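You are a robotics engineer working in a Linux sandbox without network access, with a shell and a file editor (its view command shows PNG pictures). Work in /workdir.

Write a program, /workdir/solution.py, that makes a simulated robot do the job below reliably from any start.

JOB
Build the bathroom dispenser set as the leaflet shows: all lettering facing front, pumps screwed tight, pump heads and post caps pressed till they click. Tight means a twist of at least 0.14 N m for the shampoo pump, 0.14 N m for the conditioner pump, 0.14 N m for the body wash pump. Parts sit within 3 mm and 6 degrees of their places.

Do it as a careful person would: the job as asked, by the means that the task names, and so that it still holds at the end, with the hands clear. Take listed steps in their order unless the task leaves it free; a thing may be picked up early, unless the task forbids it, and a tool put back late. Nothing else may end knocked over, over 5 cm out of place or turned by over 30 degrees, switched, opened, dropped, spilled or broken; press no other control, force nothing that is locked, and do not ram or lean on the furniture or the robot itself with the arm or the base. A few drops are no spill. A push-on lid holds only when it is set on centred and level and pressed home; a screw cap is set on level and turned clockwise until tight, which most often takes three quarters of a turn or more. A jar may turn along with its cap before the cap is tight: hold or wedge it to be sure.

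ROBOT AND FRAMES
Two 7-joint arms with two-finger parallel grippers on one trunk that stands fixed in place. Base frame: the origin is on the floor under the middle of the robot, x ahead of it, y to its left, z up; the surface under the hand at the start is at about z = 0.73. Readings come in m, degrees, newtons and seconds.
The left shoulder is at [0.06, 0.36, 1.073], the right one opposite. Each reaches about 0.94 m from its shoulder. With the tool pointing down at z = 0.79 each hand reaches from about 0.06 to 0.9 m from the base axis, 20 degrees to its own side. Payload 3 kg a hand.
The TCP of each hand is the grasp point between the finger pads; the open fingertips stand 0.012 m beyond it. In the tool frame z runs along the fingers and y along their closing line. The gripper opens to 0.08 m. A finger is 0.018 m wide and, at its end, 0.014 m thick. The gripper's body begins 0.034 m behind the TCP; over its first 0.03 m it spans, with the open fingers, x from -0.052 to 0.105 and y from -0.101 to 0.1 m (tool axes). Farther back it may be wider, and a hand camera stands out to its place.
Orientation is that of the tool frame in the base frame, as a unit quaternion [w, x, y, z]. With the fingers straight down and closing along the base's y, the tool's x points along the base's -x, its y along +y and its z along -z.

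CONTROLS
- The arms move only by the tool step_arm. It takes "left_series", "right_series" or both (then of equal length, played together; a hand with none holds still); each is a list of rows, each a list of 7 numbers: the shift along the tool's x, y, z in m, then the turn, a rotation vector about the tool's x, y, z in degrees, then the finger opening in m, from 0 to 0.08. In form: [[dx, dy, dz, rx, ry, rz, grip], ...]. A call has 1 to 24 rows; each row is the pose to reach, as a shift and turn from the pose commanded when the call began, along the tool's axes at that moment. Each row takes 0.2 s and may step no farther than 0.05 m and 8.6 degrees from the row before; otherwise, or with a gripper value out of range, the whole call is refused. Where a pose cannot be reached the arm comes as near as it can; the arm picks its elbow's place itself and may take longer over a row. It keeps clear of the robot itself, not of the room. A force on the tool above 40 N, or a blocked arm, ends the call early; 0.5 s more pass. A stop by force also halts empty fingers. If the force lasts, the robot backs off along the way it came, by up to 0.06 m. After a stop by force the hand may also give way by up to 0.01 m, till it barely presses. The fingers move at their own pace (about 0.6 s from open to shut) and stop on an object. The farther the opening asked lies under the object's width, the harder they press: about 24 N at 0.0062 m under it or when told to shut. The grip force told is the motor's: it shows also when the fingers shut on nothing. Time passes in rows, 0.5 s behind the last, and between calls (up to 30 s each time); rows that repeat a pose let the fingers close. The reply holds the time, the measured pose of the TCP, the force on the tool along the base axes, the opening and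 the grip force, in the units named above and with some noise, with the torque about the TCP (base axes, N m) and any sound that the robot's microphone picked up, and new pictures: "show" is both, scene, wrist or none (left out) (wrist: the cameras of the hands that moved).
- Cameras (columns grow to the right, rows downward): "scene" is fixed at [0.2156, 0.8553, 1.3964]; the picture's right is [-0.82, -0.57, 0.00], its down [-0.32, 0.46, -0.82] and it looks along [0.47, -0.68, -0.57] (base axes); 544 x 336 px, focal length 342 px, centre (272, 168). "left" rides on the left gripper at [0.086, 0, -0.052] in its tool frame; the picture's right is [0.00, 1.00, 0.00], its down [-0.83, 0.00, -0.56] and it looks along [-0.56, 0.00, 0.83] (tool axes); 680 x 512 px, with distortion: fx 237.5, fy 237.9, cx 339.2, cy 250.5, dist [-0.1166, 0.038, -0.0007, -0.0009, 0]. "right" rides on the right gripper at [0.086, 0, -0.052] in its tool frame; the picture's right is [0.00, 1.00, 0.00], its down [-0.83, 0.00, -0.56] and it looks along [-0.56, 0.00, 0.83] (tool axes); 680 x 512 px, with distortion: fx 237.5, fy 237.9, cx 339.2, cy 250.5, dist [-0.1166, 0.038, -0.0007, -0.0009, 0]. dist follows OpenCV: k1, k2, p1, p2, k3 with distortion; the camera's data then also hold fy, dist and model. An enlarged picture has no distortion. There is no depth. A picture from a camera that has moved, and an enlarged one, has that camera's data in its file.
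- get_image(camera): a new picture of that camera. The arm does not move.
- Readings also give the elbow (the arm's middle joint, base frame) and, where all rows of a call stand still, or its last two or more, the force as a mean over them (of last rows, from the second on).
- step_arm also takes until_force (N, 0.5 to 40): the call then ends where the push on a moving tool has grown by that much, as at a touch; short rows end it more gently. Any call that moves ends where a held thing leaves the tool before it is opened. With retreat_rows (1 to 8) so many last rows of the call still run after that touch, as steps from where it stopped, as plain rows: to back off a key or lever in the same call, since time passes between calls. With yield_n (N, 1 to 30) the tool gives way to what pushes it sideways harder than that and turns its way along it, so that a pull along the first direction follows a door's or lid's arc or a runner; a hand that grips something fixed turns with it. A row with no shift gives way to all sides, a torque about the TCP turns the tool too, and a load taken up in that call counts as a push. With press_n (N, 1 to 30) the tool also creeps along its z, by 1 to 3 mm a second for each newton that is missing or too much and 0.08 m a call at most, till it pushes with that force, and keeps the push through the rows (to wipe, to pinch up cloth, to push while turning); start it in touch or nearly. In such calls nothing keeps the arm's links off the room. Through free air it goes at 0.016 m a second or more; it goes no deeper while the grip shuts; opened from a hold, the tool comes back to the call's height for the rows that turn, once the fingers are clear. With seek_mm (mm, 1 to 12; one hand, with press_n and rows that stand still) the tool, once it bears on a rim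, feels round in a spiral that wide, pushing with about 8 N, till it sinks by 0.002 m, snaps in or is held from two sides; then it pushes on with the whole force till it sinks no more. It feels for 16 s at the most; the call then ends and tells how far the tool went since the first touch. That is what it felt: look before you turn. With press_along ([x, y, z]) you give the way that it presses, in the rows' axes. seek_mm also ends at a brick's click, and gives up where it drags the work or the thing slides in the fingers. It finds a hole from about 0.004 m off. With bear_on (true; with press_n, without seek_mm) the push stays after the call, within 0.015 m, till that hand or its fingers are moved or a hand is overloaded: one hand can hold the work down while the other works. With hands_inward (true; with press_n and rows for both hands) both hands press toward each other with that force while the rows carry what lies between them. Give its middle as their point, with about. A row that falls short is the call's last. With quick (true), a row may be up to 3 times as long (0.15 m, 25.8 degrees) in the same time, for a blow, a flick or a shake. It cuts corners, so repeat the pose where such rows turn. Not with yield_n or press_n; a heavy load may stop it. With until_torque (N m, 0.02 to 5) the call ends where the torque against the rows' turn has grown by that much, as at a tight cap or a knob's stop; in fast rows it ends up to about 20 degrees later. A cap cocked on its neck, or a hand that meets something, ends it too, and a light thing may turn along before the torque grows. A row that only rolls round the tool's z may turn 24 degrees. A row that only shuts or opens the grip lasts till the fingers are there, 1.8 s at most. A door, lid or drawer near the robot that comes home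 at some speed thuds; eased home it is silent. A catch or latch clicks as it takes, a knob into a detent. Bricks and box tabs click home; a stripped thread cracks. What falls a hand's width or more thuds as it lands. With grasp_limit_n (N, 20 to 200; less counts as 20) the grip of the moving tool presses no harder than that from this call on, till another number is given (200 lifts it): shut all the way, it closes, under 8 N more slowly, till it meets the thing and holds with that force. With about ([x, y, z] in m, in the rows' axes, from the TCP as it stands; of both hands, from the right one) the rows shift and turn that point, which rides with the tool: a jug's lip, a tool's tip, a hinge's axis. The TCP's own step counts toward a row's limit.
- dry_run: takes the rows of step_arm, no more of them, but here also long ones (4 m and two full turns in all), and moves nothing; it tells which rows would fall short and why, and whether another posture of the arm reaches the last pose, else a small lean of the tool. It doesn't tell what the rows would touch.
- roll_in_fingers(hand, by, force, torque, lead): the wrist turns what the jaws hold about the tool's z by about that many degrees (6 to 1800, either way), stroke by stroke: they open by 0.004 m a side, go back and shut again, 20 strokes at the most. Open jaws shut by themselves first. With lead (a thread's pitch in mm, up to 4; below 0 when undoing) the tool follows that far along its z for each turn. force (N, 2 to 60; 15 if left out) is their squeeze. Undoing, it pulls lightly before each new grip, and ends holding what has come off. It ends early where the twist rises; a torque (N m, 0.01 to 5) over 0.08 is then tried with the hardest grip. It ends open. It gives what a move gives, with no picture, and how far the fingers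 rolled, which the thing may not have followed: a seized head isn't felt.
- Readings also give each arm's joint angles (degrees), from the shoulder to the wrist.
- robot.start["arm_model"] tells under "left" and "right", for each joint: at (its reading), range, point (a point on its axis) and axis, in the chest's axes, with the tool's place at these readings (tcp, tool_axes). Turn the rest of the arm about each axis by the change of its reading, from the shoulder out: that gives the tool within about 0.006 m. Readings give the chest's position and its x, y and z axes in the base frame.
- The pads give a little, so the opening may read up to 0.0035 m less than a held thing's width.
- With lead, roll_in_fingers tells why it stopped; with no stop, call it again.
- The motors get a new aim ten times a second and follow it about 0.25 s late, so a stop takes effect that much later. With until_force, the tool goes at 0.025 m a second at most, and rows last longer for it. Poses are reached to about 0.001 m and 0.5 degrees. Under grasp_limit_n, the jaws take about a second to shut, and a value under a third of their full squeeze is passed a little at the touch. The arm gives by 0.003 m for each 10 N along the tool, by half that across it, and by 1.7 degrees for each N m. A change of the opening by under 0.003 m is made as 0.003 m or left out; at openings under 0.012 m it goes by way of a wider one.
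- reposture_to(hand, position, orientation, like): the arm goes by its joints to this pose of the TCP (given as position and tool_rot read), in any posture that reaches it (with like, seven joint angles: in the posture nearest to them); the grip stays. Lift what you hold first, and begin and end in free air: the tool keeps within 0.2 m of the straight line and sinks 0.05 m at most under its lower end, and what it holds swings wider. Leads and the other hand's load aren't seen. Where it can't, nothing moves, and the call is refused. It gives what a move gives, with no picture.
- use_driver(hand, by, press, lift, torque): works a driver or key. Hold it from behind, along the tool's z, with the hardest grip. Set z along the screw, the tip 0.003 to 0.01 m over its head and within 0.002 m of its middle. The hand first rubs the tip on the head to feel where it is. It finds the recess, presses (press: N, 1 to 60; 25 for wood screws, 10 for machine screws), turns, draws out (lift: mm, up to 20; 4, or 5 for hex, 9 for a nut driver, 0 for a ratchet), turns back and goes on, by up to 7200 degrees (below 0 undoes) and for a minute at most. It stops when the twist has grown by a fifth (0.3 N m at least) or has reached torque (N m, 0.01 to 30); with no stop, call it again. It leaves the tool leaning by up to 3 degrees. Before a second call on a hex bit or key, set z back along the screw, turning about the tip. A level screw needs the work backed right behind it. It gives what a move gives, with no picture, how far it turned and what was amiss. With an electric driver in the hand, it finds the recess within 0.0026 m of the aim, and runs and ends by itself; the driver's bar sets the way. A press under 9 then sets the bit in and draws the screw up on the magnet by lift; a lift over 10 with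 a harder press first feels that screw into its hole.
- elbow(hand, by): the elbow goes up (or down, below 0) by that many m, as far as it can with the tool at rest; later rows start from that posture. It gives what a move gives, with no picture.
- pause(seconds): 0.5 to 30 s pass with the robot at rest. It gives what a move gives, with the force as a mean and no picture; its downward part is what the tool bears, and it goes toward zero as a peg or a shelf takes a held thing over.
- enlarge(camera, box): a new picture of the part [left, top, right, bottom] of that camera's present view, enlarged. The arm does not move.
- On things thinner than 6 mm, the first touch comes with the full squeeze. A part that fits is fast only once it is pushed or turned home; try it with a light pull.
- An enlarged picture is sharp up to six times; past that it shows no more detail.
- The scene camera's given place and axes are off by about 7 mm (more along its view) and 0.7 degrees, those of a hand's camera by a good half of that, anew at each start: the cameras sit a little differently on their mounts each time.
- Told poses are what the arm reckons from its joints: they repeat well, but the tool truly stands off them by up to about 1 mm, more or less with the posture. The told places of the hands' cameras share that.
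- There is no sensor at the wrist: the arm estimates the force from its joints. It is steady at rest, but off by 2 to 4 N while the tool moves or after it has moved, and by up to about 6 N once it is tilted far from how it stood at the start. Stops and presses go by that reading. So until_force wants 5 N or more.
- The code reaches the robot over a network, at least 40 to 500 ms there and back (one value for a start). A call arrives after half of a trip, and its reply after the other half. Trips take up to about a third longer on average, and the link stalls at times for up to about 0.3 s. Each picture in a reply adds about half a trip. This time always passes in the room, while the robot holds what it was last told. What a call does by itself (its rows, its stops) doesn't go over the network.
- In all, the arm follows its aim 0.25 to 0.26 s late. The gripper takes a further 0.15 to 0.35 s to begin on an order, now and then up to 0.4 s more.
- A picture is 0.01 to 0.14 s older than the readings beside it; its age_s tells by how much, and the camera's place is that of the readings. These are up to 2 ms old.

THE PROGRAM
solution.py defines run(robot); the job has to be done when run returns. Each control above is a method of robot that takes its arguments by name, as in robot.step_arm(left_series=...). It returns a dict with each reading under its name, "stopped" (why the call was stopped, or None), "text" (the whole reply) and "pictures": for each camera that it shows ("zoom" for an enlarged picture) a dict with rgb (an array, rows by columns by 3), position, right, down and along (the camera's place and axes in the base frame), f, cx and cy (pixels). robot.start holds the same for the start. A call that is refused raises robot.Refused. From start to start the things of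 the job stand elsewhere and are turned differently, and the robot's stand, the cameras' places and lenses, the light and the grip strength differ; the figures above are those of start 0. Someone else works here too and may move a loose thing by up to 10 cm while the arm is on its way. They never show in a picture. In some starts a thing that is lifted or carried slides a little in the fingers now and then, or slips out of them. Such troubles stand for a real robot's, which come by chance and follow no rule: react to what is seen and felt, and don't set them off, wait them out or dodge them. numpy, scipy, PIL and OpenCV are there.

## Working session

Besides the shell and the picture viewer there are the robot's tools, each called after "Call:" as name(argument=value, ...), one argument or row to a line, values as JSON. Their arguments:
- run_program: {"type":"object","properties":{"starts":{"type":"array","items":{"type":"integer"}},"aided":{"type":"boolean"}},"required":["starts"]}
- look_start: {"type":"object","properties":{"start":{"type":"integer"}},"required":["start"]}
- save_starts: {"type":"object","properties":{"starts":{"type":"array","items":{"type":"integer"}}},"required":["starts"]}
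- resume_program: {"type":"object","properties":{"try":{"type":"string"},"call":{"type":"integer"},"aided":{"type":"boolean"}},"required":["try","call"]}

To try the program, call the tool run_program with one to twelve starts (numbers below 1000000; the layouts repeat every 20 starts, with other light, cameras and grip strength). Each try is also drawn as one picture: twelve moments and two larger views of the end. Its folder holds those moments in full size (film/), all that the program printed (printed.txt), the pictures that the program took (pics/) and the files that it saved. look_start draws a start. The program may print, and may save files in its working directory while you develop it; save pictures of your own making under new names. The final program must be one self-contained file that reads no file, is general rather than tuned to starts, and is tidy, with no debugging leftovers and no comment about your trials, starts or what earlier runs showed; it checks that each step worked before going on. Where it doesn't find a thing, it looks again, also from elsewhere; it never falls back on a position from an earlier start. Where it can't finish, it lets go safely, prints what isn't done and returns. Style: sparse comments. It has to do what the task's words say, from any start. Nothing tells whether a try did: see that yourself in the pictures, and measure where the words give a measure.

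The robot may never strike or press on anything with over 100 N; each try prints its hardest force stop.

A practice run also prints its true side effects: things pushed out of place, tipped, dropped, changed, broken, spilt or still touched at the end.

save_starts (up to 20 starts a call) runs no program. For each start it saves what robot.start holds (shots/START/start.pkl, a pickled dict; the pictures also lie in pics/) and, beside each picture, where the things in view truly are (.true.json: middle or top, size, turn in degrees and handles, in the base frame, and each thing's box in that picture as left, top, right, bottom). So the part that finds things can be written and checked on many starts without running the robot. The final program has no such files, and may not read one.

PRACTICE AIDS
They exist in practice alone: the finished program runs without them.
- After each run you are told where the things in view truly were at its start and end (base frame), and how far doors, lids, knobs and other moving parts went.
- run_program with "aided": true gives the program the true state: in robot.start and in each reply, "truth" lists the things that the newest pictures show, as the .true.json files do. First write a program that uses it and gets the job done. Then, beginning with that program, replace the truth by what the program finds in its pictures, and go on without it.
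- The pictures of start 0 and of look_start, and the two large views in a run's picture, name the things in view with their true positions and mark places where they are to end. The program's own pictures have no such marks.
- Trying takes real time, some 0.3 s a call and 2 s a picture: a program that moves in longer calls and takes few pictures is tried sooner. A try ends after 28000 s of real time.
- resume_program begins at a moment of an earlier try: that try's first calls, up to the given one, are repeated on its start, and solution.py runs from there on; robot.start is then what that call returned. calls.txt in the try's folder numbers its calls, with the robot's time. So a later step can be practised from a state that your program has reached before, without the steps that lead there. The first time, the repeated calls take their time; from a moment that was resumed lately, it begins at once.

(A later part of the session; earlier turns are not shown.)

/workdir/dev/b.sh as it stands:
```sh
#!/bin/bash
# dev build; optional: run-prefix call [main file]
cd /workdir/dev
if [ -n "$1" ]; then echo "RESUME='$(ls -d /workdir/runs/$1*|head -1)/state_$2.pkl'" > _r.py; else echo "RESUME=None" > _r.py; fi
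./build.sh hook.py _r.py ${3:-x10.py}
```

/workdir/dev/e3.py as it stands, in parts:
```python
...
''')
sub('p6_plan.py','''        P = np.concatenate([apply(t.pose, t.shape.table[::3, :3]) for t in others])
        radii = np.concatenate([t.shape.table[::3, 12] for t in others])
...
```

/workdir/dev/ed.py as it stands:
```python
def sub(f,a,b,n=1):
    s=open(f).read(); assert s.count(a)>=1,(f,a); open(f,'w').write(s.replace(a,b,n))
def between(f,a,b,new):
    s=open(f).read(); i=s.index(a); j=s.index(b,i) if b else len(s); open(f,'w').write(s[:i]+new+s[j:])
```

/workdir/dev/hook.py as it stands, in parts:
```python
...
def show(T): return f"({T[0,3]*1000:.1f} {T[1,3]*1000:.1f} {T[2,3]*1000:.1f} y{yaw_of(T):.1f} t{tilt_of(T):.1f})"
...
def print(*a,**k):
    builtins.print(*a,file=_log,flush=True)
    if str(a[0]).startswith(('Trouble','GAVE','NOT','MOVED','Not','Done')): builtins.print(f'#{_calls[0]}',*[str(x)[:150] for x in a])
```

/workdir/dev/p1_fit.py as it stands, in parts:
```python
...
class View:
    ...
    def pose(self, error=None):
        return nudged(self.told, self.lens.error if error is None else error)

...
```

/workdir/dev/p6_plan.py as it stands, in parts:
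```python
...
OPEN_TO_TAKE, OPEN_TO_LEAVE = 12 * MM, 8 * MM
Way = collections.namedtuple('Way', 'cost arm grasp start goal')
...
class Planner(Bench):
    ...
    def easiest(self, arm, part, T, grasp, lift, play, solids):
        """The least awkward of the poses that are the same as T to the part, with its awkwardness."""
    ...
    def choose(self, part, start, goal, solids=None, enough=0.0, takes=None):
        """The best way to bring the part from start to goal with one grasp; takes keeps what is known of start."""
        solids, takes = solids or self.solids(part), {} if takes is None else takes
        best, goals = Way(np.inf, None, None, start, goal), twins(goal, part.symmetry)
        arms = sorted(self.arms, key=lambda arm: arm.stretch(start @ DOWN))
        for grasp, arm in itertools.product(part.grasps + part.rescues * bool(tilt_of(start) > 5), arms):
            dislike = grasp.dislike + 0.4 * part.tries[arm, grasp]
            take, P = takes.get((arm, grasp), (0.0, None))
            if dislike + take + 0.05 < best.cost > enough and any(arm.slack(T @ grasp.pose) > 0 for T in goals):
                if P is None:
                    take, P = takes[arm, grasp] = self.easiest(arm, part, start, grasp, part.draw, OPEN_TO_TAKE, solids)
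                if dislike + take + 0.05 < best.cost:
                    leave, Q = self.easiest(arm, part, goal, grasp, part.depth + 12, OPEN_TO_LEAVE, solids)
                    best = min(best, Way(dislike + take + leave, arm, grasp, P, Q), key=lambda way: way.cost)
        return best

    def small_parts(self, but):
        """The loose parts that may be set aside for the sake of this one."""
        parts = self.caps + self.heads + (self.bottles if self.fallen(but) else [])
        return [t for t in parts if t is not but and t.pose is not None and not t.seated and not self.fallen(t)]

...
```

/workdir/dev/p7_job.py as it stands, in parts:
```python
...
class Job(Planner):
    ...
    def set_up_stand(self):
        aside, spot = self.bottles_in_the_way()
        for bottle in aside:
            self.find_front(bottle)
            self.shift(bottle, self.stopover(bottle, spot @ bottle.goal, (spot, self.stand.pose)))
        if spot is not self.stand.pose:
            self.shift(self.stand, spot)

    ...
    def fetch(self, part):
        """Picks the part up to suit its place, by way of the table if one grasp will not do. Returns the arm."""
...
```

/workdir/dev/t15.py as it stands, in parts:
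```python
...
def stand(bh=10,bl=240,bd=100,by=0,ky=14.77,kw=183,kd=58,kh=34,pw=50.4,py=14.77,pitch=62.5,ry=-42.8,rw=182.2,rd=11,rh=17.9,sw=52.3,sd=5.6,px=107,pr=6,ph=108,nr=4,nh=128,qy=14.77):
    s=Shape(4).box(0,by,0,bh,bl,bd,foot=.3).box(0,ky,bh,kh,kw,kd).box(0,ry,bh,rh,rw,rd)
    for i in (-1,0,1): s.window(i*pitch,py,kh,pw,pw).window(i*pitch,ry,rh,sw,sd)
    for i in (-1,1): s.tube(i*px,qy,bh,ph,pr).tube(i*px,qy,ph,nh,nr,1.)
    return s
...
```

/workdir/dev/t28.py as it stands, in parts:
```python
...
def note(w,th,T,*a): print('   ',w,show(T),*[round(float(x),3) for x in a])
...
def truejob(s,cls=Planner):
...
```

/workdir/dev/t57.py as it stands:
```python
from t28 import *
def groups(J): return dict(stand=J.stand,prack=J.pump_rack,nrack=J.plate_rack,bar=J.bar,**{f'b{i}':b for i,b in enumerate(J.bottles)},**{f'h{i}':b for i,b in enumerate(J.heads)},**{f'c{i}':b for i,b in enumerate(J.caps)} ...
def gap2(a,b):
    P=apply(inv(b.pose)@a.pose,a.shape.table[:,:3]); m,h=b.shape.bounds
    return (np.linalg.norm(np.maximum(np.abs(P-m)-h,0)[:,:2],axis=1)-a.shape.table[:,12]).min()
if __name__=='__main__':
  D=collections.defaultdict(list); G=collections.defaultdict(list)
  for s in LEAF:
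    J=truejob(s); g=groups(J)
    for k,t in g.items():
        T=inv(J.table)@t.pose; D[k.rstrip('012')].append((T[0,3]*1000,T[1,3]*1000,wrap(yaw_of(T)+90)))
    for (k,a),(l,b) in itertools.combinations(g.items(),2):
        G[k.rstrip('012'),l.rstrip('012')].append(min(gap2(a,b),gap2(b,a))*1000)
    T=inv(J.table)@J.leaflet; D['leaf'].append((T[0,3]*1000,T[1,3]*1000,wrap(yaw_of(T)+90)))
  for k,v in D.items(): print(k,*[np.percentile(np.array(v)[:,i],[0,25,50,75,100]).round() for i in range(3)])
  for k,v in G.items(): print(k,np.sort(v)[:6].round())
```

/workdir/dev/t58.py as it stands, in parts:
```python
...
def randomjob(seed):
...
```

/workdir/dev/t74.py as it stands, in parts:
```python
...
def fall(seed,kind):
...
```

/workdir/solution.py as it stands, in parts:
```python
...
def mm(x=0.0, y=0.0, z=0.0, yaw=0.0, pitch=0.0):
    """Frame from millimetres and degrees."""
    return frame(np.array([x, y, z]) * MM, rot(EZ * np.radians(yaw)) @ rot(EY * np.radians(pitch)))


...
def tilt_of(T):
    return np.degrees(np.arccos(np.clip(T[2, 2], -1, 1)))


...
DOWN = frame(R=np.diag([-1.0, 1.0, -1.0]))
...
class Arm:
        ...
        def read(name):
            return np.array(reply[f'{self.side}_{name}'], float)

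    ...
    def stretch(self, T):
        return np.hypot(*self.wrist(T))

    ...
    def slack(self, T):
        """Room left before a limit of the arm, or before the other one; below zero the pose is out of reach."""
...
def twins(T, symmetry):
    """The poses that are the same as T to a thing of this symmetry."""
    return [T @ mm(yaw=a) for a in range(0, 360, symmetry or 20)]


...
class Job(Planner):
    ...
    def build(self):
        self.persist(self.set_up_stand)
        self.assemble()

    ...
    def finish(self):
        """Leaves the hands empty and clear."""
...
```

```bash
cd /workdir/dev; cat hook.py x10.py x19.py t74.py; cat dv.py
```

```text
# ---- dev hooks
import pickle, time, os
_n=[0]; _calls=[0]; TAG=['']; TRUTH={}; ROBOT=[None]; T0=time.process_time()
_look=Arm.look
def _look2(self,*a,**k):
    v=_look(self,*a,**k); _n[0]+=1
    v.name=f'v{_n[0]:03d}'
    pickle.dump(dict(pic=dict(v.pic_raw,rgb=None),tcp=v.tool[:3,3],opening=v.opening,mount=self.lens.mount,error=self.lens.error.copy(),table=self.lens.table,side=self.side,tag=TAG[0],call=_calls[0],joints=self.joints),open(v.name+'.pkl','wb'))
    return v
Arm.look=_look2
_vi=View.__init__
def _vi2(self,pic,*a,**k):
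    _vi(self,pic,*a,**k); self.pic_raw={k:v for k,v in pic.items() if k!='rgb'}
View.__init__=_vi2
class Spy:
    def __init__(s,r): s.r=r; s.start=r.start; s.Refused=r.Refused; s.t=0; s.took(r.start); ROBOT[0]=s
    def took(s,r):
        s.t=r.get('time_s',s.t)
        if r.get('truth'):
            new=r['truth']; s.seen=new
            tcps=[np.array(r[k+'_position']) for k in('left','right') if k+'_position' in r]
            s.tcps=tcps or s.__dict__.get('tcps',[])
            for k,t in enumerate(new):
                key=t['name']+str(sum(q['name']==t['name'] for q in new[:k])) if t['name']!='post cap' or sum(q['name']=='post cap' for q in new)==2 else None
                old=TRUTH.get(key); TRUTH[key]=t; t['far']=min([np.linalg.norm(p-t['centre']) for p in s.tcps]+[1])>.075
                if key and old and t['far'] and old['far']:
                    d=np.linalg.norm(np.array(t['centre'])-old['centre'])
                    if d>0.004 or abs(wrap(t['yaw']-old['yaw']))>6 or abs(t['tilt']-old['tilt'])>6: print(f"MOVED t{s.t:.0f} {t['name']} by {d*1000:.0f} {old['centre']} y{old['yaw']} -> {t['centre']} y{t['yaw']} tilt {t['tilt']}")
    def __getattr__(s,n):
        f=getattr(s.r,n)
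        def g(**k):
            r=f(**k); _calls[0]+=1; s.took(r)
            extra={a:b for a,b in r.items() if a not in('text','pictures','truth','time_s','stopped') and not a.startswith(('left_','right_','chest')) and 'joints allow' not in a}
            extra={a:b for a,b in extra.items() if not a.startswith('stopped')}
            if n!='enlarge' and (r.get('stopped') or extra or n not in('step_arm','pause')): print(f'      #{_calls[0]} {n}',{a:b for a,b in k.items() if 'series' not in a and n!='reposture_to'},'stopped:',str(r.get('stopped')).split('; the commanded')[0].replace('the force on the tool changed by as much as was asked','touch'),extra)
            return r
        return g
def show(T): return f"({T[0,3]*1000:.1f} {T[1,3]*1000:.1f} {T[2,3]*1000:.1f} y{yaw_of(T):.1f} t{tilt_of(T):.1f})"
def true_of(thing,T):
    name={'stand':'dispenser stand'}.get(thing.name,'post cap' if 'cap' in thing.name else thing.name)
    c=[t for t in ROBOT[0].__dict__.get('seen',[]) if t['name']==name]
    if not c: return ''
    m=apply(T,thing.shape.bounds[0]*(1,1,1)); t=min(c,key=lambda t:np.linalg.norm(np.array(t['centre'])-m))
    if name.endswith('head'): m=apply(T,np.array([0,-.0119,.0102]))
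    d=(m-t['centre'])*1000
    return f" | err {d[0]:.1f} {d[1]:.1f} {d[2]:.1f} y{wrap(yaw_of(T)-t['yaw'],thing.outline or 1e-6):.1f} truetilt {t['tilt']}"
def note(what,thing=None,T=None,*more):
    if what=='HOLD':
        names={id(v):k for k,v in globals().items() if isinstance(v,Shape)}
        return pickle.dump(dict(name=thing.name,T=T,others=[(names[id(s)],O) for s,O in more[1] if id(s) in names],truth=ROBOT[0].__dict__.get('seen')),open(f'hold_{_n[0]}.pkl','wb'))
    print(f'  #{_calls[0]} v{_n[0]} t{ROBOT[0].t:.0f} c{time.process_time()-T0:.0f}',what,thing.name if thing else '',show(T) if T is not None else '',*[f'{m:.3f}' if isinstance(m,(float,np.floating)) else m for m in more],true_of(thing,T) if T is not None and what in('sight','found') or what.startswith('cal') else '',flush=True)
def save_state(J,tag):
    S=dict(things={t.name:(t.pose,t.done,t.fronts,t.rack and t.rack.name,t.seated) for t in J.things},top={k:getattr(J,k) for k in('table','table_size','leaflet','level')},
      arms=[({k:v for k,v in a.__dict__.items() if k not in('robot','reply','lens','fingers','load','source','lost')},a.lens.__dict__,a.load and a.load.name) for a in J.arms],call=_calls[0])
    pickle.dump(S,open(f'state_{_calls[0]}.pkl','wb')); print(f'== state {_calls[0]} {tag}')
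def load_state(robot,path):
    S=pickle.load(open(path,'rb')); arms=[]
    for d,l,load in S['arms']:
        a=Arm.__new__(Arm); a.__dict__.update(d); a.robot=robot; a.lens=Lens(l['mount']); a.lens.__dict__.update(l); a.fingers=True; a.calibrated=True; a.source=a.lost=None; a.elbow_out=d.get('elbow_out',False); a.home=mm(430,a.sign*540,1090)@DOWN; a.sounds=''; a.load=load; arms.append(a)
    it=iter(arms); init=Arm.__init__; new=Arm.__new__
    G=globals(); real=G['Arm']; G['Arm']=lambda r,s:next(it)
    J=Job(robot); G['Arm']=real
    for t in J.things:
        t.pose,t.done,t.fronts,*r=S['things'][t.name]; t.seated=r[1] if len(r)>1 else t.done; t.rack=next((q for q in J.things if r and q.name==r[0]),None)
    for a in arms: a.load=next((t for t in J.things if t.name==a.load),None)
    J.__dict__.update(S['top']); J.furnish(); J.stale=False; J.surveys=1; _calls[0]=S['call']
    return J
_install=Job.install
def _install2(self,part):
    save_state(self,'before '+part.name); return _install(self,part)
Job.install=_install2
import builtins
_log=open('log.txt','w')
def print(*a,**k):
    builtins.print(*a,file=_log,flush=True)
    if str(a[0]).startswith(('Trouble','GAVE','NOT','MOVED','Not','Done')): builtins.print(f'#{_calls[0]}',*[str(x)[:150] for x in a])
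def run(robot):
    robot=Spy(robot)
    J=robot.job=load_state(robot,RESUME) if RESUME else Job(robot)
    try: J.assemble() if RESUME else J.build()
    except (Trouble,robot.Refused) as t: print('GAVE UP',t); save_state(J,'gave up')
    J.finish()
    print('NOT PLACED',[p.name for p in J.parts if not p.done])
def drop(J,part,rng):
    goal=J.place_of(part)
    J.find_front(part)
    arm=J.pick(part,J.place_of(part))
    J.come_out(arm)
    over=raised(J.leaving_pose(arm,J.place_of(part)),(part.depth-part.drop+12)*MM)@inv(arm.held)
    floor,step=(0.0,0.025) if part.low else (J.ceiling(),0.045)
    vias=next(filter(None,(J.route(arm,arm.aim,over,arm.balls(),J.solids(),floor,c) for c in (.7,.35,.1))))
    poses=arm.path(vias,step); k=int(rng.uniform(.1,.9)*(len(poses)-3))
    first=max(0,k-12)
    if first: arm.play(poses[:first])
    chunk=poses[first:k+6]; rows=arm.rows(chunk)
    for r in rows[k-first:]: r[6]=min(.08,arm.opening+arm.width+.008)
    print('DROP',part.name,k,len(poses),show(poses[min(k+2,len(poses)-1)]@arm.held))
    arm.note(J.robot.step_arm(**{arm.side+'_series':rows})); arm.opening=rows[-1][6]; arm.resync(); arm.load=None; part.pose=None
    arm.go(arm.hover(arm.aim))
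def run(robot):
    robot=Spy(robot)
    J=robot.job=Job(robot)
    rng=np.random.default_rng(int(robot.start['left_position'][0]*1e4))
    J.persist(J.set_up_stand)
    for p in J.parts[:4]: J.persist(J.install,p)
    save_state(J,'bar on')
    for p in J.parts[-3:]+J.heads+J.caps+J.pumps:
        try: drop(J,p,rng)
        except (Trouble,robot.Refused,StopIteration) as t:
            print('Trouble',t)
            for a in J.arms:
                if a.load: a.load.pose=None; a.load=None; a.grip(.07)
                J.get_clear(a)
    for a in J.arms: J.park(a)
    save_state(J,'dropped')
    TAG[0]='after'; J.survey(); J.find_stand()
    pickle.dump(TRUTH,open('truth.pkl','wb'))
    save_state(J,'surveyed')
    print(robot.seen[0])
    for t in TRUTH.values(): print(t['name'],t['centre'],t['yaw'],t['tilt'])
# random falls of small parts, real fetch on a dry job
from t28 import *
import dv
dv.note=lambda *a:None
SP=pickle.load(open('SPOT.pkl','rb'))
class Dry(Job):
    def find_front(s,p): pass
    def examine(s,p): pass
    def leg(s,p,goal,what):
        w=s.choose(p,p.pose,goal); arm=w.arm
        if arm is None: raise Trouble('no way')
        arm.load,arm.held,arm.width=p,inv(w.grasp.pose),w.grasp.width
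        a=raised(w.start@w.grasp.pose,(p.depth+10 if s.fallen(p) else p.draw)*MM); c=raised(w.goal@w.grasp.pose,(max(p.draw,p.depth)+5)*MM)
        v=next(filter(None,(s.route(arm,a,c,arm.balls(),s.solids(),0.0 if p.low else s.ceiling(),care) for care in(.7,.35,.1))),None); arm.load=None
        C=''.join('C' if arm.cramped(P@w.grasp.pose) else '' for P in (w.start,w.goal))
        s.out.append(f'[{what} {arm.side[0]}{w.cost:.1f}{C} {180-tilt_of(a):.0f}/{180-tilt_of(c):.0f} t{tilt_of(goal):.0f} @{goal[0,3]*1000:.0f},{goal[1,3]*1000:.0f}'+(']' if v else ' NOROUTE]'))
        p.pose=w.goal; p.rack=None
    def shift(s,p,goal): s.leg(p,goal,'' if p is s.part else p.name)
    def pick(s,p,goal): s.leg(p,goal,'put')
def fall(seed,kind):
    rng=np.random.default_rng(seed)
    while True:
        s=int(rng.integers(20)); J=truejob(s,Dry); J.level=J.stand.pose[2,3]; J.stand.pose=SP[s]; J.out=[]
        L=getattr(J,kind); b=J.part=L[int(rng.integers(len(L)))]
        for q in J.parts[:J.parts.index(b)]: q.pose=J.stand.pose@q.goal; q.seated=True; q.rack=None
        u=rng.uniform(0,1); p=(1-u)*b.pose[:3,3]+u*(J.stand.pose@b.goal)[:3,3]
        P=b.rests[int(rng.choice(len(b.rests),p={'plates':(.1,.42,.42,.06),'heads':(0,.4,.4,.2),'caps':(0,.8,.2),'pumps':(.5,.5)}[kind]))]
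        yaw=rng.uniform(0,360) if kind!='plates' or rng.random()<.3 else -90+rng.normal(0,25)
        T=mm(p[0]/MM,p[1]/MM,J.level/MM)@mm(*rng.normal(0,50 if kind=='pumps' else 22,2),0,yaw)@P
        if J.gaps(b.shape.balls,T,J.solids(b)[1:]).min()<0.001 or not J.on_table(apply(T,b.shape.corners()),0): continue
        b.pose=T; b.rack=None; return s,J,b
if __name__=='__main__':
  for seed in (map(int,sys.argv[3:]) if sys.argv[2]=="l" else range(int(sys.argv[2]),int(sys.argv[3]))):
    s,J,b=fall(seed,sys.argv[1]); t0=time.time(); first=show(inv(J.stand.pose)@b.pose)
    try: J.fetch(b)
    except Trouble as t: J.out.append('FAIL')
    print(seed,s,b.name[:4],first.replace('.00',''),*J.out,round(time.time()-t0),flush=True)
import pickle,glob,os,sys,json,time
for f in sorted(glob.glob('/workdir/dev/p[0-9]*_*.py')): exec(compile(open(f).read(),f,'exec'))
from PIL import Image
def rundir(n): return n if isinstance(n,str) else glob.glob(f'/workdir/runs/{n:03d}_*')[0]
def views(run,tag=None,shared=True,nums=None):
    run=rundir(run); out=[]; lenses={}
    pngs=sorted(glob.glob(run+'/pics/*_zoom.png'),key=lambda f:int(os.path.basename(f).split('_')[0]))
    fs=sorted(glob.glob(run+'/v[0-9]*.pkl'),key=lambda f:int(os.path.basename(f)[1:-4]))
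    pngs=pngs[len(pngs)-len(fs):]
    for k,(f,png) in enumerate(zip(fs,pngs)):
        if nums and k+1 not in nums: continue
        d=pickle.load(open(f,'rb'))
        if tag and not any(d['tag'].startswith(t) for t in ([tag] if isinstance(tag,str) else tag)): continue
        L=lenses.setdefault(d['side'],Lens(d['mount'])) if shared else Lens(d['mount'])
        L.error=d['error']
        v=View(dict(d['pic'],rgb=np.array(Image.open(png).convert('RGB'))),L,d['tcp'],d['opening']); v.d=d; v.tag=d['tag']; v.side=d['side']; v.num=k+1
        out.append(v)
    return out
def truth(start):
    T={}
    for c in ['scene','left','right']:
        for t in json.load(open(f'/workdir/shots/{start%20}/pics/000_{c}.true.json'))['things']:
            T[(t['name'],tuple(t['centre']))]=t
    return list(T.values())
def draw(view,items=(),scale=1,others=()):
    im=cv2.resize(view.rgb,None,fx=scale,fy=scale,interpolation=cv2.INTER_CUBIC if scale>1 else cv2.INTER_AREA)
    im=(255*(im/255.)**0.8).astype(np.uint8)
    for shape,T in items:
        Q,uv,n,w=view.edges(shape,T,others)
        for p in uv: cv2.circle(im,tuple(np.round(((p+.5)*scale-.5)*16).astype(int)),11,(255,0,0),-1,cv2.LINE_AA,4)
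    return im
def sheet(name,ims,cols=2,rot=True,labels=None):
    h=max(i.shape[0] for i in ims);w=max(i.shape[1] for i in ims)
    M=np.zeros((-(-len(ims)//cols)*h,cols*w,3),np.uint8)
    for k,i in enumerate(ims):
        M[k//cols*h:k//cols*h+i.shape[0],k%cols*w:k%cols*w+i.shape[1]]=i[::-1,::-1] if rot else i
        if labels: cv2.putText(M,str(labels[k]),(k%cols*w+3,k//cols*h+14),0,.45,(255,255,0),1,cv2.LINE_AA)
    Image.fromarray(M).save(f'/workdir/pics/{name}.png')
def show(T): return f"({T[0,3]*1000:.2f} {T[1,3]*1000:.2f} {T[2,3]*1000:.2f} yaw {yaw_of(T):.2f} tilt {tilt_of(T):.2f})"
def dims(make,par,sets,names=None,iters=6,reach=0.8,verbose=True,free=(1,1,0,0,0,1)):
    from scipy.spatial import cKDTree
    par=dict(par); names=names or list(par)
    for it in range(iters):
        sh=make(**par); rows=[];Js=[];Ws=[]
        shs={k:make(**{**par,k:par[k]+1e-3}) for k in names}
        for S in sets:
            S[0],q=fit(sh,S[0],S[1],free,(reach,reach)); T=S[0]
            for v in S[1]:
                Q,uv,n,w=v.edges(sh,T)
                if not len(Q): continue
                px=max(1.5,reach*MM*v.scale(T[:3,3])); off,tr=find_edges(v,uv,n,px); J=[]
                for k in names:
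                    Q2,uv2,_,_=v.edges(shs[k],T)
                    d,i=cKDTree(Q2).query(Q); uv2=np.where(d[:,None]<1e-5,uv2[i],uv)
                    J.append(((uv2-uv)*n).sum(1)/1e-3)
                Js.append(np.array(J).T);rows.append(off);Ws.append(np.c_[w*tr,np.full(len(w),px*.4)])
        J=np.vstack(Js);e=np.concatenate(rows);W0=np.vstack(Ws);d=np.zeros(len(names))
        for _ in range(8):
            W=W0[:,0]/(1+((e-J@d)/W0[:,1])**2)**2
            d=np.linalg.solve(J.T@(J*W[:,None])+0.3*np.eye(len(d)),J.T@(W*e))
        for k,x in zip(names,d): par[k]+=x
    if verbose: print({k:round(float(v),2) for k,v in par.items()},'rms',np.sqrt((W*(e-J@d)**2).sum()/W.sum()).round(3))
    return par
def tpose(start,name,k=0):
    t=[t for t in truth(start) if t['name']==name][k]; c=np.array(t['centre'])*1000; z=t['foot_top_z'][0]*1000
    T=mm(c[0],c[1],z,t['yaw'])
    if name.endswith('head'): T=T@mm(0,12,0)
    if name.endswith('pump'): T=T@mm(0,0,84)
    return T
def calib(V,side,T0,use=('stand','survey','far'),fingers=True,verbose=True):
    vs=[v for v in V if v.side==side]; lens=vs[0].lens; lens.error=np.zeros(6)
    S=[]
    fv=[v for v in vs if v.tag=='fingers'][0]
    if fingers:
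        if fv.opening is not None: fv.gap=fv.opening; fv.opening=None
        S.append(Sight(finger_edges(fv.gap),fv.tool,[fv],np.zeros(6)))
    st=Sight(STAND,T0,[v for v in vs if v.tag in use],(1,1,.003,0,0,1))
    refine(S+[st],(7,6,5,4,3,2.5,2,1.5,1.2,.8,.6,.6),lens)
    if verbose: print(side,np.round(lens.error*1000,2),show(st.pose),[round(s.share,2) for s in S+[st]])
    return st.pose
def defaults(f):
    import inspect
    return {k:v.default for k,v in inspect.signature(f).parameters.items()}
NAMES=('shampoo','conditioner','body wash')
def tworld(s):
    W={'stand':(STAND,tpose(s,'dispenser stand')),'bar':(BAR,tpose(s,'lock bar'))}
    for i,n in enumerate(NAMES):
        W[f'bottle{i}']=(BOTTLE,tpose(s,n+' bottle')); W[f'pump{i}']=(PUMP,tpose(s,n+' pump')); W[f'head{i}']=(HEAD,tpose(s,n+' pump head')); W[f'plate{i}']=(PLATE,tpose(s,n+' name plate'))
    for k in (0,1): W[f'cap{k}']=(CAP,tpose(s,'post cap',k))
    W['prack']=(PUMP_RACK,W['pump1'][1]@mm(z=-100)); W['nrack']=(PLATE_RACK,W['plate0'][1]@mm(z=-4))
    return W
def survey_runs():
    CAL=pickle.load(open('/workdir/dev/CAL.pkl','rb'))
    for run in sorted(glob.glob('/workdir/runs/01[01]_*')):
        s=int(run.split('start')[1]); V=views(run)
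        for v in V: v.lens.error=CAL[s,v.side]['error']
        yield s,V
_calls=[0]
def note(*a): pass
_src=open('/workdir/dev/hook.py').read(); exec(_src[_src.index('def load_state'):_src.index('_install=Job')])
class _R: Refused=Exception
def state(run,call): return load_state(_R(),glob.glob(f'/workdir/runs/{run}*/state_{call}.pkl')[0])
def surveys():
    """(label, start, views) for every survey on record; only those before anything was moved."""
    for s,V in survey_runs():
        vs=[v for v in V if v.tag in('survey','far')]
        for side in('left','right'):
            q=[v for v in vs if v.side==side]; q[0].lens.table=table_tint(q,.73)
        yield f'old{s}',s,vs
    for run in sorted(glob.glob('/workdir/runs/*')):
        n=int(os.path.basename(run)[:3]); s=int(run.split('start')[1])
        if n<24 or not os.path.exists(run+'/v016.pkl') or pickle.load(open(run+'/v001.pkl','rb'))['call']>10: continue
        every=run.endswith('024_start2')
        V=views(run,nums=None if every else range(1,18))
        for v in V: v.lens.table=v.d['table'] if v.num>9 else v.lens.table
        if not every: 
            d={side:[v for v in V if v.side==side][-1].d for side in('left','right')}
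        yield f'{n}_{s}',s,V[:4]+V[5:9]
        if every:
            for k in range(16,56,8): yield f'{n}_{s}_{k}',s,V[k:k+8]
```

```bash
cd /workdir/dev; ./snap.sh; cat ed.py; cat > _e.py <<'EOF'
from ed import *
between('p6_plan.py','''        solids, takes = solids or self.solids(part), {} if takes is None else takes
''','''    def small_parts(self, but):''','''        def reaches(pose):
            return any(arm.slack(T @ grasp.pose) > 0 for T in twins(pose, part.symmetry))

        solids, takes = solids or self.solids(part), {} if takes is None else takes
        best, arms = Way(np.inf, None, None, start, goal), sorted(self.arms, key=lambda arm: arm.stretch(start @ DOWN))
        for grasp, arm in itertools.product(part.grasps + part.rescues * bool(tilt_of(start) > 5), arms):
            dislike = grasp.dislike + 0.4 * part.tries[arm, grasp]
            if best.cost <= max(enough, dislike + 0.05):
                continue
            if (arm, grasp) not in takes:
                takes[arm, grasp] = 0.0 if reaches(start) else np.inf, None
            take, P = takes[arm, grasp]
            if dislike + take + 0.05 < best.cost and reaches(goal):
                if P is None:
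                    take, P = takes[arm, grasp] = self.easiest(arm, part, start, grasp, part.draw, OPEN_TO_TAKE, solids)
                if dislike + take + 0.05 < best.cost:
                    leave, Q = self.easiest(arm, part, goal, grasp, part.depth + 12, OPEN_TO_LEAVE, solids)
                    best = min(best, Way(dislike + take + leave, arm, grasp, P, Q), key=lambda way: way.cost)
        return best

''')
sub('hook.py',"t.seated=r[1] if len(r)>1 else t.done;","t.fronts=[mm(yaw=f) if np.ndim(f)==0 else f for f in t.fronts]; t.seated=r[1] if len(r)>1 else t.done;")
EOF
python3 _e.py; sed -n 36,64p p6_plan.py
cat > p8_main.py <<'EOF'


def run(robot):
    job = Job(robot)
    try:
        job.build()
    except Exception as error:
        print(f'Giving up: {error}.')
    job.finish()
    left = [part.name for part in job.parts if not part.done]
    print(f'Not done: {", ".join(left)}.' if left else 'Done: the set is built.')
EOF
cat > prod.sh <<'EOF'
#!/bin/bash
cd /workdir/dev
cat p[0-9]*_*.py | grep -v '^\s*note(' > ../solution.py
python3 -c "import ast;ast.parse(open('/workdir/solution.py').read())" && wc -l ../solution.py
grep -n 'show(\|true_of\|pickle' ../solution.py
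EOF
chmod +x prod.sh; ./prod.sh; cat t28.py t58.py t64.py
```

```text
def sub(f,a,b,n=1):
    s=open(f).read(); assert s.count(a)>=1,(f,a); open(f,'w').write(s.replace(a,b,n))
def between(f,a,b,new):
    s=open(f).read(); i=s.index(a); j=s.index(b,i) if b else len(s); open(f,'w').write(s[:i]+new+s[j:])
        return best

    def choose(self, part, start, goal, solids=None, enough=0.0, takes=None):
        """The best way to bring the part from start to goal with one grasp; takes keeps what is known of start."""
        def reaches(pose):
            return any(arm.slack(T @ grasp.pose) > 0 for T in twins(pose, part.symmetry))

        solids, takes = solids or self.solids(part), {} if takes is None else takes
        best, arms = Way(np.inf, None, None, start, goal), sorted(self.arms, key=lambda arm: arm.stretch(start @ DOWN))
        for grasp, arm in itertools.product(part.grasps + part.rescues * bool(tilt_of(start) > 5), arms):
            dislike = grasp.dislike + 0.4 * part.tries[arm, grasp]
            if best.cost <= max(enough, dislike + 0.05):
                continue
            if (arm, grasp) not in takes:
                takes[arm, grasp] = 0.0 if reaches(start) else np.inf, None
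            take, P = takes[arm, grasp]
            if dislike + take + 0.05 < best.cost and reaches(goal):
                if P is None:
                    take, P = takes[arm, grasp] = self.easiest(arm, part, start, grasp, part.draw, OPEN_TO_TAKE, solids)
                if dislike + take + 0.05 < best.cost:
                    leave, Q = self.easiest(arm, part, goal, grasp, part.depth + 12, OPEN_TO_LEAVE, solids)
                    best = min(best, Way(dislike + take + leave, arm, grasp, P, Q), key=lambda way: way.cost)
        return best

    def small_parts(self, but):
        """The loose parts that may be set aside for the sake of this one."""
        parts = self.caps + self.heads + (self.bottles if self.fallen(but) else [])
        return [t for t in parts if t is not but and t.pose is not None and not t.seated and not self.fallen(t)]

2175 ../solution.py
from dv import *
import dv
class Fake:
    def __init__(s,st): s.start=pickle.load(open(f'/workdir/shots/{st}/start.pkl','rb'))
def note(w,th,T,*a): print('   ',w,show(T),*[round(float(x),3) for x in a])
dv.note=note
LEAF=pickle.load(open('LEAF.pkl','rb'))
def truejob(s,cls=Planner):
    J=cls(Fake(s)); W=tworld(s)
    J.stand.pose=W['stand'][1]; J.bar.pose=W['bar'][1]; J.pump_rack.pose=W['prack'][1]; J.plate_rack.pose=W['nrack'][1]
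    J.bar_rest.pose=J.bar.pose@mm(z=-12)
    for n,L in (('bottle',J.bottles),('cap',J.caps),('pump',J.pumps),('head',J.heads),('plate',J.plates)):
        for i,t in enumerate(L): t.pose=W[f'{n}{i}'][1]
    J.leaflet,J.table,J.table_size=LEAF[s]; length,width=J.table_size
    J.fixtures=[(Shape(1000).box(0, 0, -40, 0, length, 3 * width),J.table),(Shape(1000).box(length / 2 + 50, 0, 0, 900, 100, 3 * width),J.table),(LEAFLET,J.leaflet@LEAFLET_LEAN)]
    return J
def trial(J,s):
    t0=time.time()
    print(s,show(J.stand.pose))
    aside,T=J.bottles_in_the_way(); c=0
    for b in aside:
        b.pose=J.stopover(b,T@b.goal,(T,J.stand.pose)); print('  aside',b.name,show(b.pose))
    w=J.choose(J.stand,J.stand.pose,T)
    lift=None
    if w.arm:
        arm=w.arm; arm.load,arm.held,arm.width=J.stand,inv(w.grasp.pose),.0576
        a,b=raised(w.start@w.grasp.pose,.015),raised(w.goal@w.grasp.pose,.015)
        v=J.route(arm,a,b,arm.balls(),J.solids(),0.0); arm.load=None; lift=v and round((v[1][2,3]-a[2,3])*1000+15)
    print('  ->',round(w.cost,1),show(T),w.arm and w.arm.side,'lift',lift,round(time.time()-t0,1))
    J.stand.pose=T; out=[]
    for p in J.parts:
      g=J.place_of(p)
      try:
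        for o in J.in_the_way(p):
            S=J.stopover(o,J.place_of(o),[p.pose]); out.append(f'<{o.name} aside {J.choose(o,o.pose,S).cost:.1f}>'); o.pose=S
        w=J.choose(p,p.pose,g)
        if w.cost>2 and p.lies:
            S=J.stopover(p,g); out.append(f'[{w.cost:.1f} via {J.choose(p,p.pose,S).cost:.1f}]'); p.pose=S; w=J.choose(p,p.pose,g)
        if not w.arm: raise Trouble('no way')
        out.append(f'{w.arm.side[0]}{w.cost:.2f}'+'C'*int(w.arm.cramped(w.start@w.grasp.pose)))
      except Trouble as t: out.append(f'FAIL({p.name})')
      p.pose=T@p.goal; p.seated=True
    print('  ',*out,round(time.time()-t0,1),flush=True)
if __name__=='__main__':
  for s in map(int,sys.argv[1:]) if sys.argv[1:] else LEAF: trial(truejob(s),s)
# random layouts
from t57 import *
import dv
dv.note=lambda *a:None
POOL=collections.defaultdict(list)
for s in LEAF:
    J=truejob(s)
    for k,t in groups(J).items(): POOL[k.rstrip('012')].append(inv(J.table)@t.pose)
def randomjob(seed):
    rng=np.random.default_rng(seed)
    while True:
        J=truejob(int(rng.choice(list(LEAF)))); g=groups(J); done=[]
        foot=apply(J.leaflet,np.arange(-.21,.211,.01)[:,None]*EX)
        for k,t in g.items():
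            kind=k.rstrip('012'); old=t.pose
            for _ in range(200):
                T=J.table@POOL[kind][rng.integers(len(POOL[kind]))]; T=frame(np.r_[rng.normal(0,.015,2),0])@spun(T,rng.uniform(-180,180) if kind in('stand','b') else rng.normal(0,8))
                T[2,3]=old[2,3]; t.pose=T
                C=apply(T,t.shape.corners()); L=apply(inv(J.leaflet),C)
                if J.on_table(C,.015) and C[:,0].min()>.36 and not ((np.abs(L[:,0])<.23)&(L[:,1]>-.02)).any() and all(min(gap2(t,o),gap2(o,t))>(.028 if kind=='b' else .02) for o in done): break
            else: break
            done.append(t)
            for p in {'prack':J.pumps,'nrack':J.plates,'bar':[J.bar_rest]}.get(kind,[]): p.pose=T@inv(old)@p.pose
        else: return J
if __name__=='__main__':
    for s in range(int(sys.argv[1]),int(sys.argv[2])):
        try: trial(randomjob(s),s)
        except Trouble as t: print('FAIL',t)
# random falls
from t28 import *
import dv
dv.note=lambda *a:None
try: SP=pickle.load(open('SPOT.pkl','rb'))
except Exception:
    SP={}
    for s in LEAF: SP[s]=truejob(s).spot_for_stand()[1]
    pickle.dump(SP,open('SPOT.pkl','wb'))
BB=np.c_[BOTTLE.table[:,:3],BOTTLE.table[:,12]]
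BB=np.concatenate([BB,skin(-20,20,-20,20,4,92,8,4)])
def fall(seed):
    rng=np.random.default_rng(seed)
    while True:
        s=int(rng.integers(20)); J=truejob(s); J.level=J.stand.pose[2,3]; J.stand.pose=SP[s]; k=int(rng.integers(3))
        for b in J.bottles[:k]: b.pose=J.stand.pose@b.goal; b.seated=True
        b=J.bottles[k]; u=rng.uniform(0,.9); p=(1-u)*b.pose[:3,3]+u*(J.stand.pose@b.goal)[:3,3]
        yaw=rng.uniform(0,360); base=mm(p[0]/MM,p[1]/MM,J.level/MM,yaw)@mm(rng.uniform(0,40))
        sol=J.solids(b)[1:]
        if J.gaps(BB,base,sol).min()<0: continue
        T=None
        for pitch in range(10,91,2):
            P=base@mm(24)@mm(pitch=pitch)@mm(-24)
            if J.gaps(BB,P,sol).min()<0: break
            T=P
        if T is None or tilt_of(T)<28 or not J.on_table(apply(T,BOTTLE.corners()),0): continue
        b.pose=T; return s,J,b
if __name__=='__main__':
  for seed in (map(int,sys.argv[2:]) if sys.argv[1]=="l" else range(int(sys.argv[1]),int(sys.argv[2]))):
    s,J,b=fall(seed); t0=time.time(); out=[show(b.pose)]
    try:
        for o in J.in_the_way(b):
            S=J.stopover(o,J.place_of(o),[b.pose]); out.append(f'<{o.name} aside>'); o.pose=S
        for _ in range(3):
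            if J.fallen(b):
                T=J.righting(b); w=J.choose(b,b.pose,T); 
                arm=w.arm; arm.load,arm.held,arm.width=b,inv(w.grasp.pose),w.grasp.width
                a,c=raised(w.start@w.grasp.pose,.033),raised(w.goal@w.grasp.pose,.029)
                v=next(filter(None,(J.route(arm,a,c,arm.balls(),J.solids(),0.0,care) for care in(.7,.35,.1))),None); arm.load=None
                out.append(f'{arm.side[0]}{w.cost:.1f} {"lay" if tilt_of(T)>45 else "up"} lift {v and round((v[1][2,3]-a[2,3])*1000)} lean {180-tilt_of(a):.0f}/{180-tilt_of(c):.0f}'); b.pose=T
    except Trouble as t: out.append('FAIL')
    print(seed,s,*out,round(time.time()-t0),flush=True)
```

```bash
cd /workdir/dev; cat > t76.py <<'EOF'
# whole dry jobs: normal / random layouts; fallen bottles
from t74 import *
import t58,t64
def whole(J,s):
    t0=time.time(); J.__class__=Dry; J.out=[]; J.level=J.stand.pose[2,3]; J.part=None
    try: J.set_up_stand()
    except Trouble: J.out.append('FAIL(stand)')
    for p in J.parts:
        J.part=p; n=len(J.out)
        try: J.fetch(p)
        except Trouble: J.out.append(f'FAIL({p.name})')
        if len(J.out)==n+1 and J.out[-1].startswith('[put') and 'NOROUTE' not in J.out[-1]: J.out[-1]=J.out[-1].split()[1]
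        p.pose=J.stand.pose@p.goal; p.seated=True; p.rack=None
    print(s,*J.out,round(time.time()-t0),flush=True)
for s in (map(int,sys.argv[3:]) if sys.argv[2]=="l" else range(int(sys.argv[2]),int(sys.argv[3]))):
    if sys.argv[1]=='normal': whole(truejob(s),s)
    elif sys.argv[1]=='random': whole(t58.randomjob(s),s)
    else:
        k,J,b=t64.fall(s); J.__class__=Dry; J.out=[]; J.part=b; t0=time.time(); first=show(b.pose)
        try: J.fetch(b)
        except Trouble: J.out.append('FAIL')
        print(s,k,first,*J.out,round(time.time()-t0),flush=True)
EOF
export OMP_NUM_THREADS=1 OPENBLAS_NUM_THREADS=1
(nice python3 t76.py normal 0 20 > /tmp/normal.txt 2>&1; nice python3 t74.py heads 0 10 > /tmp/heads.txt 2>&1;  nice python3 t74.py caps 0 10 > /tmp/caps.txt 2>&1; nice python3 t74.py plates 0 20 > /tmp/plates.txt 2>&1; nice python3 t76.py bottles 0 20 > /tmp/bottles.txt 2>&1) > /dev/null 2>&1 &
sleep 45; cat /tmp/normal.txt
```

```text
(no output)
```

Call:
run_program(
  starts=[118],
)

```text
start 118: the program ran to its end; ended at 1508 s after 619 calls; force stops 0; side effects: none; picture: runs/045_start118/film.png
truly, at the start (base frame, m): dispenser stand middle [0.591, -0.01, 0.794], turned 19.0 degrees; shampoo bottle middle [0.848, 0.393, 0.791], turned 33.0 degrees; shampoo name plate middle [0.451, 0.342, 0.748], turned -86.0 degrees; conditioner bottle middle [0.632, 0.284, 0.791], turned 157.0 degrees; conditioner name plate middle [0.458, 0.261, 0.748], turned -86.0 degrees; body wash bottle middle [0.468, 0.144, 0.791], turned -105.0 degrees; body wash name plate middle [0.445, 0.424, 0.748], turned -86.0 degrees; lock bar middle [0.549, 0.244, 0.746], turned -98.0 degrees; shampoo pump middle [0.697, -0.169, 0.806], turned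 -97.0 degrees; shampoo pump head middle [0.56, -0.371, 0.74], turned -157.0 degrees; conditioner pump middle [0.69, -0.226, 0.806], turned -97.0 degrees; conditioner pump head middle [0.486, -0.183, 0.74], turned -94.0 degrees; body wash pump middle [0.683, -0.284, 0.806], turned -97.0 degrees; body wash pump head middle [0.492, -0.239, 0.74], turned -94.0 degrees; post cap middle [0.575, -0.22, 0.739], turned -10.0 degrees; post cap middle [0.448, -0.14, 0.739], turned -106.0 degrees
truly, at the end (base frame, m): dispenser stand middle [0.541, -0.04, 0.794], turned -70.0 degrees; shampoo bottle middle [0.535, 0.024, 0.803], turned -70.0 degrees; shampoo name plate middle [0.482, 0.004, 0.756], turned -70.0 degrees; conditioner bottle middle [0.556, -0.034, 0.803], turned -69.0 degrees; conditioner name plate middle [0.503, -0.053, 0.756], turned -70.0 degrees; body wash bottle middle [0.578, -0.092, 0.803], turned -69.0 degrees; body wash name plate middle [0.524, -0.112, 0.756], turned -70.0 degrees; lock bar middle [0.557, -0.035, 0.843], turned 110.0 degrees; shampoo pump middle [0.535, 0.024, 0.829], turned 3.0 degrees; shampoo pump head middle [0.524, 0.019, 0.89], turned -69.0 degrees; conditioner pump middle [0.556, -0.034, 0.828], turned -108.0 degrees; conditioner pump head middle [0.545, -0.038, 0.889], turned -70.0 degrees; body wash pump middle [0.578, -0.092, 0.828], turned -65.0 degrees; body wash pump head middle [0.566, -0.096, 0.889], turned -70.0 degrees; post cap middle [0.593, -0.134, 0.857], turned -12.0 degrees; post cap middle [0.519, 0.065, 0.857], turned -108.0 degrees
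Trouble: the body wash pump head is not where it was.
Done: the set is built.
```

View /workdir/runs/045_start118/film.png

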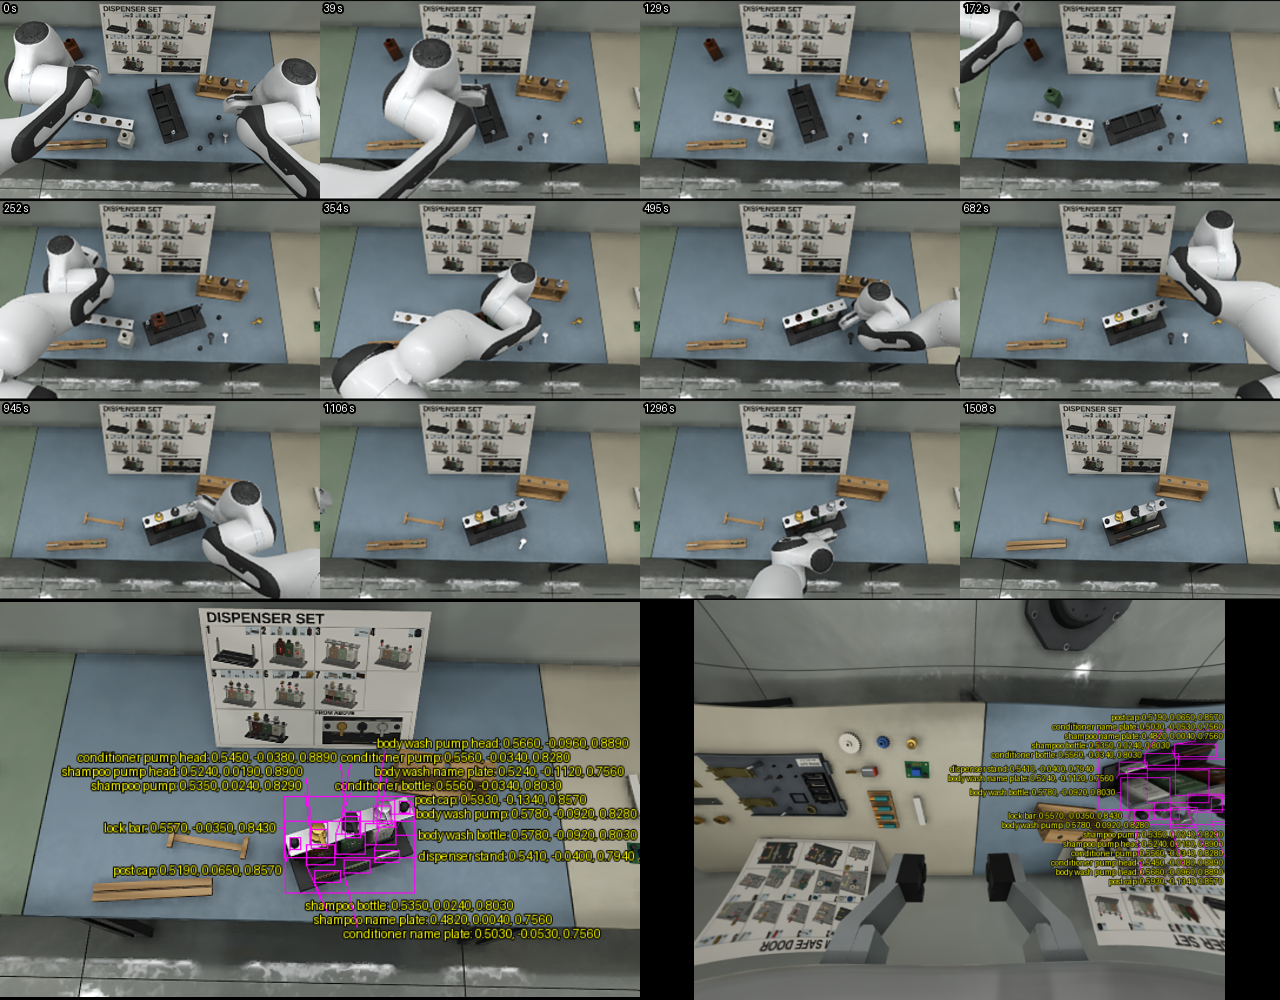

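```bash
cat /tmp/normal.txt /tmp/heads.txt; ls /workdir/runs/045_start118 | head -20; cp /workdir/solution.py /workdir/dev/safe_045.py
```

```text
0 [stand l0.5 15/15 t0 @640,40] l0.0 l0.0 l0.4 l0.0 r0.9 r0.6 r0.5 r0.1 r0.2 r0.2 r0.1 r0.0 l0.7 l0.0 l0.0 88
1 [stand r0.5 15/15 t0 @520,-60] l0.0 l0.0 l0.1 l0.0 r0.0 r0.6 r0.0 r0.0 r0.0 r0.8 r0.0 r0.0 r0.1 l1.1C l0.0 19
2 [stand l0.5 15/15 t0 @600,40] l0.0 l0.0 l0.1 l0.0 l0.0 r0.0 r0.0 r0.0 r0.0 r0.0 r0.0 l0.2 l0.2 l0.0 l0.9 17
3 [stand r0.5 15/15 t0 @680,-120] l0.4 r0.1 l0.4 r0.1 r0.6 r0.0 r0.0 r0.0 r0.0 r0.0 r0.0 r0.0 l0.0 l0.4 l0.0 23
4 [stand l0.6 15/15 t0 @520,-40] l0.0 l0.0 l0.0 l0.0 r0.0 r0.3 r0.0 r0.0 r0.0 r0.5 r0.0 r0.0 l1.0C l1.0C r0.0 15
5 l0.1 l0.0 l0.0 l0.0 r0.0 r0.0 r0.0 r0.0 r0.0 r0.0 r0.0 r0.0 l1.1C l1.1C r0.1 12
6 [body wash bottle l0.0 0/0 t0 @520,330] [stand r1.1 0/0 t0 @520,80] l0.1 l0.0 l0.0 l0.0 r0.0 [conditioner pump head r0.2 0/0 t0 @540,-360] [put r0.9 20/20 t0 @571,-14] r0.0 r0.0 r0.0 r0.0 r0.0 r0.0 l1.0C l0.4 l1.0C 119
7 [stand l0.5 15/15 t0 @620,-80] l0.0 l0.0 l0.0 l0.0 r0.4 r0.0 r0.0 r0.1 r0.0 r0.0 r0.1 r0.0 l0.0 l0.2 l0.0 37
8 [stand r0.5 15/15 t0 @600,-20] l0.0 l0.0 l0.0 l0.0 r0.9 r0.0 r0.0 r0.0 r0.0 r0.0 r0.0 r0.0 l0.2 l0.4 l0.0 64
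9 l0.0 l0.0 l0.0 l0.0 r0.0 r0.0 r0.0 r0.0 r0.0 r2.0 r0.0 l0.6 l1.6C l1.6C r0.6 16
10 [stand l0.5 15/15 t0 @540,-20] l0.1 l0.0 l0.4 l0.0 r0.0 r0.0 r0.0 r0.0 r0.0 r0.0 r0.0 r0.0 l0.4 l0.4 r0.1 13
11 [stand r0.6 15/15 t0 @620,20] l0.4 l0.0 l0.0 l0.0 r0.0 r1.0 r0.0 r0.0 r0.0 r0.0 r0.8 r0.2 l0.0 l0.0 l0.0 25
12 l0.0 l0.0 l0.0 l0.0 l0.0 r0.0 r0.9 r0.0 r0.0 r0.6 l0.2 r0.0 l0.4 l0.4 l0.9 13
13 [stand r0.5 15/15 t0 @540,-40] l0.1 l0.0 l0.0 l0.0 r0.6 r0.1 r0.0 r0.0 r0.0 r0.0 r0.0 r0.0 l1.0C l1.0C r0.1 35
14 [stand l0.5 15/15 t0 @580,40] l0.4 l0.0 l0.1 l0.0 r0.0 r0.0 r0.2 r0.0 r0.0 r0.1 r0.0 r0.0 l0.0 l0.0 l0.2 24
15 [body wash bottle r0.0 0/0 t0 @460,-330] [stand l0.6 15/15 t0 @560,60] l0.1 l0.0 r0.0 l0.0 r0.0 r0.0 r0.0 r0.0 r0.0 r0.0 r0.0 r0.0 l1.0C l1.0C l1.0C 34
16 [body wash bottle l0.0 0/0 t0 @480,330] [stand l0.5 15/15 t0 @460,-100] l0.0 l0.0 l0.0 l0.0 r0.0 r0.0 r0.0 r0.0 r0.0 r0.0 r0.0 r0.0 l0.2 [ l1.2 23/23 t0 @480,330] [put l0.0 26/26 t0 @443,-172] l0.0 38
17 [stand l0.5 15/15 t0 @540,80] l0.0 l0.0 l0.0 l0.0 r0.0 r0.7 r0.0 r0.0 r0.0 r0.1 l0.0 r0.0 l1.0C l1.0C l1.0C 30
18 [stand l0.5 15/15 t0 @540,-40] l0.4 l0.1 l0.0 l0.1 r0.1 r0.0 r0.0 r0.0 r0.0 r0.0 r0.0 r0.0 l1.0C l1.0C [put l0.9 20/20 t0 @501,-54 NOROUTE] 66
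19 l0.1 l0.1 l0.0 l0.0 r0.0 r0.0 r0.0 r0.0 r0.0 r0.1 r0.0 r0.0 l0.4 l0.2 l0.2 12
0 17 cond (162 -49.95 12 yaw -144.05 tilt 90) FAIL 4
1 5 body (170.38 -104.82 12 yaw -179.08 tilt 90) [ r1.5 0/0 t90 @420,-164] [ r0.9 47/43 t0 @400,-150] [put l0.0 0/0 t0 @581,16] 69
2 16 sham (165.99 -74.06 20.40 yaw -76.91 tilt 180) FAIL 1
3 12 cond (162.90 93.96 12 yaw -102.08 tilt 90) [ r1.4 20/20 t90 @613,-318] [ r0.9 47/43 t0 @505,-109] [put l0.0 0/0 t0 @598,112] 30
4 14 body (167.43 -42.95 20.40 yaw -60.90 tilt 180) [ l1.3 43/47 t90 @546,-137] [ r1.1 20/20 t90 @526,-210] [ r0.7 47/43 t0 @553,-184] [put l0.0 0/0 t0 @596,-22] 31
5 11 cond (203.87 -72.52 12 yaw 149.70 tilt 90) [ r1.5 20/20 t90 @586,-420] [ r0.8 47/43 t0 @553,-118] [put r0.0 0/0 t0 @634,28] 29
6 8 cond (61.27 150.44 12 yaw 14.82 tilt 90) FAIL 200
7 14 sham (195.28 40.98 12 yaw 19.26 tilt 90) FAIL 65
8 2 sham (253.21 24.33 20.40 yaw 72.27 tilt 180) [ l1.8 43/43 t180 @560,-180] [ l1.6 47/43 t90 @443,16] [ r1.2 0/0 t90 @452,173] [ r1.2 47/43 t0 @440,180] [put r0.0 0/0 t0 @627,98] 73
9 8 body (101.80 137.08 12 yaw 159.91 tilt 90) FAIL 245
calls.txt
film
film.png
pics
printed.txt
solution.py
```

```bash
cd /workdir/dev; ./b.sh; free -m | head -2
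```

```text
2279 ../solution.py
               total        used        free      shared  buff/cache   available
Mem:            3984         446        3414          13         357        3537
```

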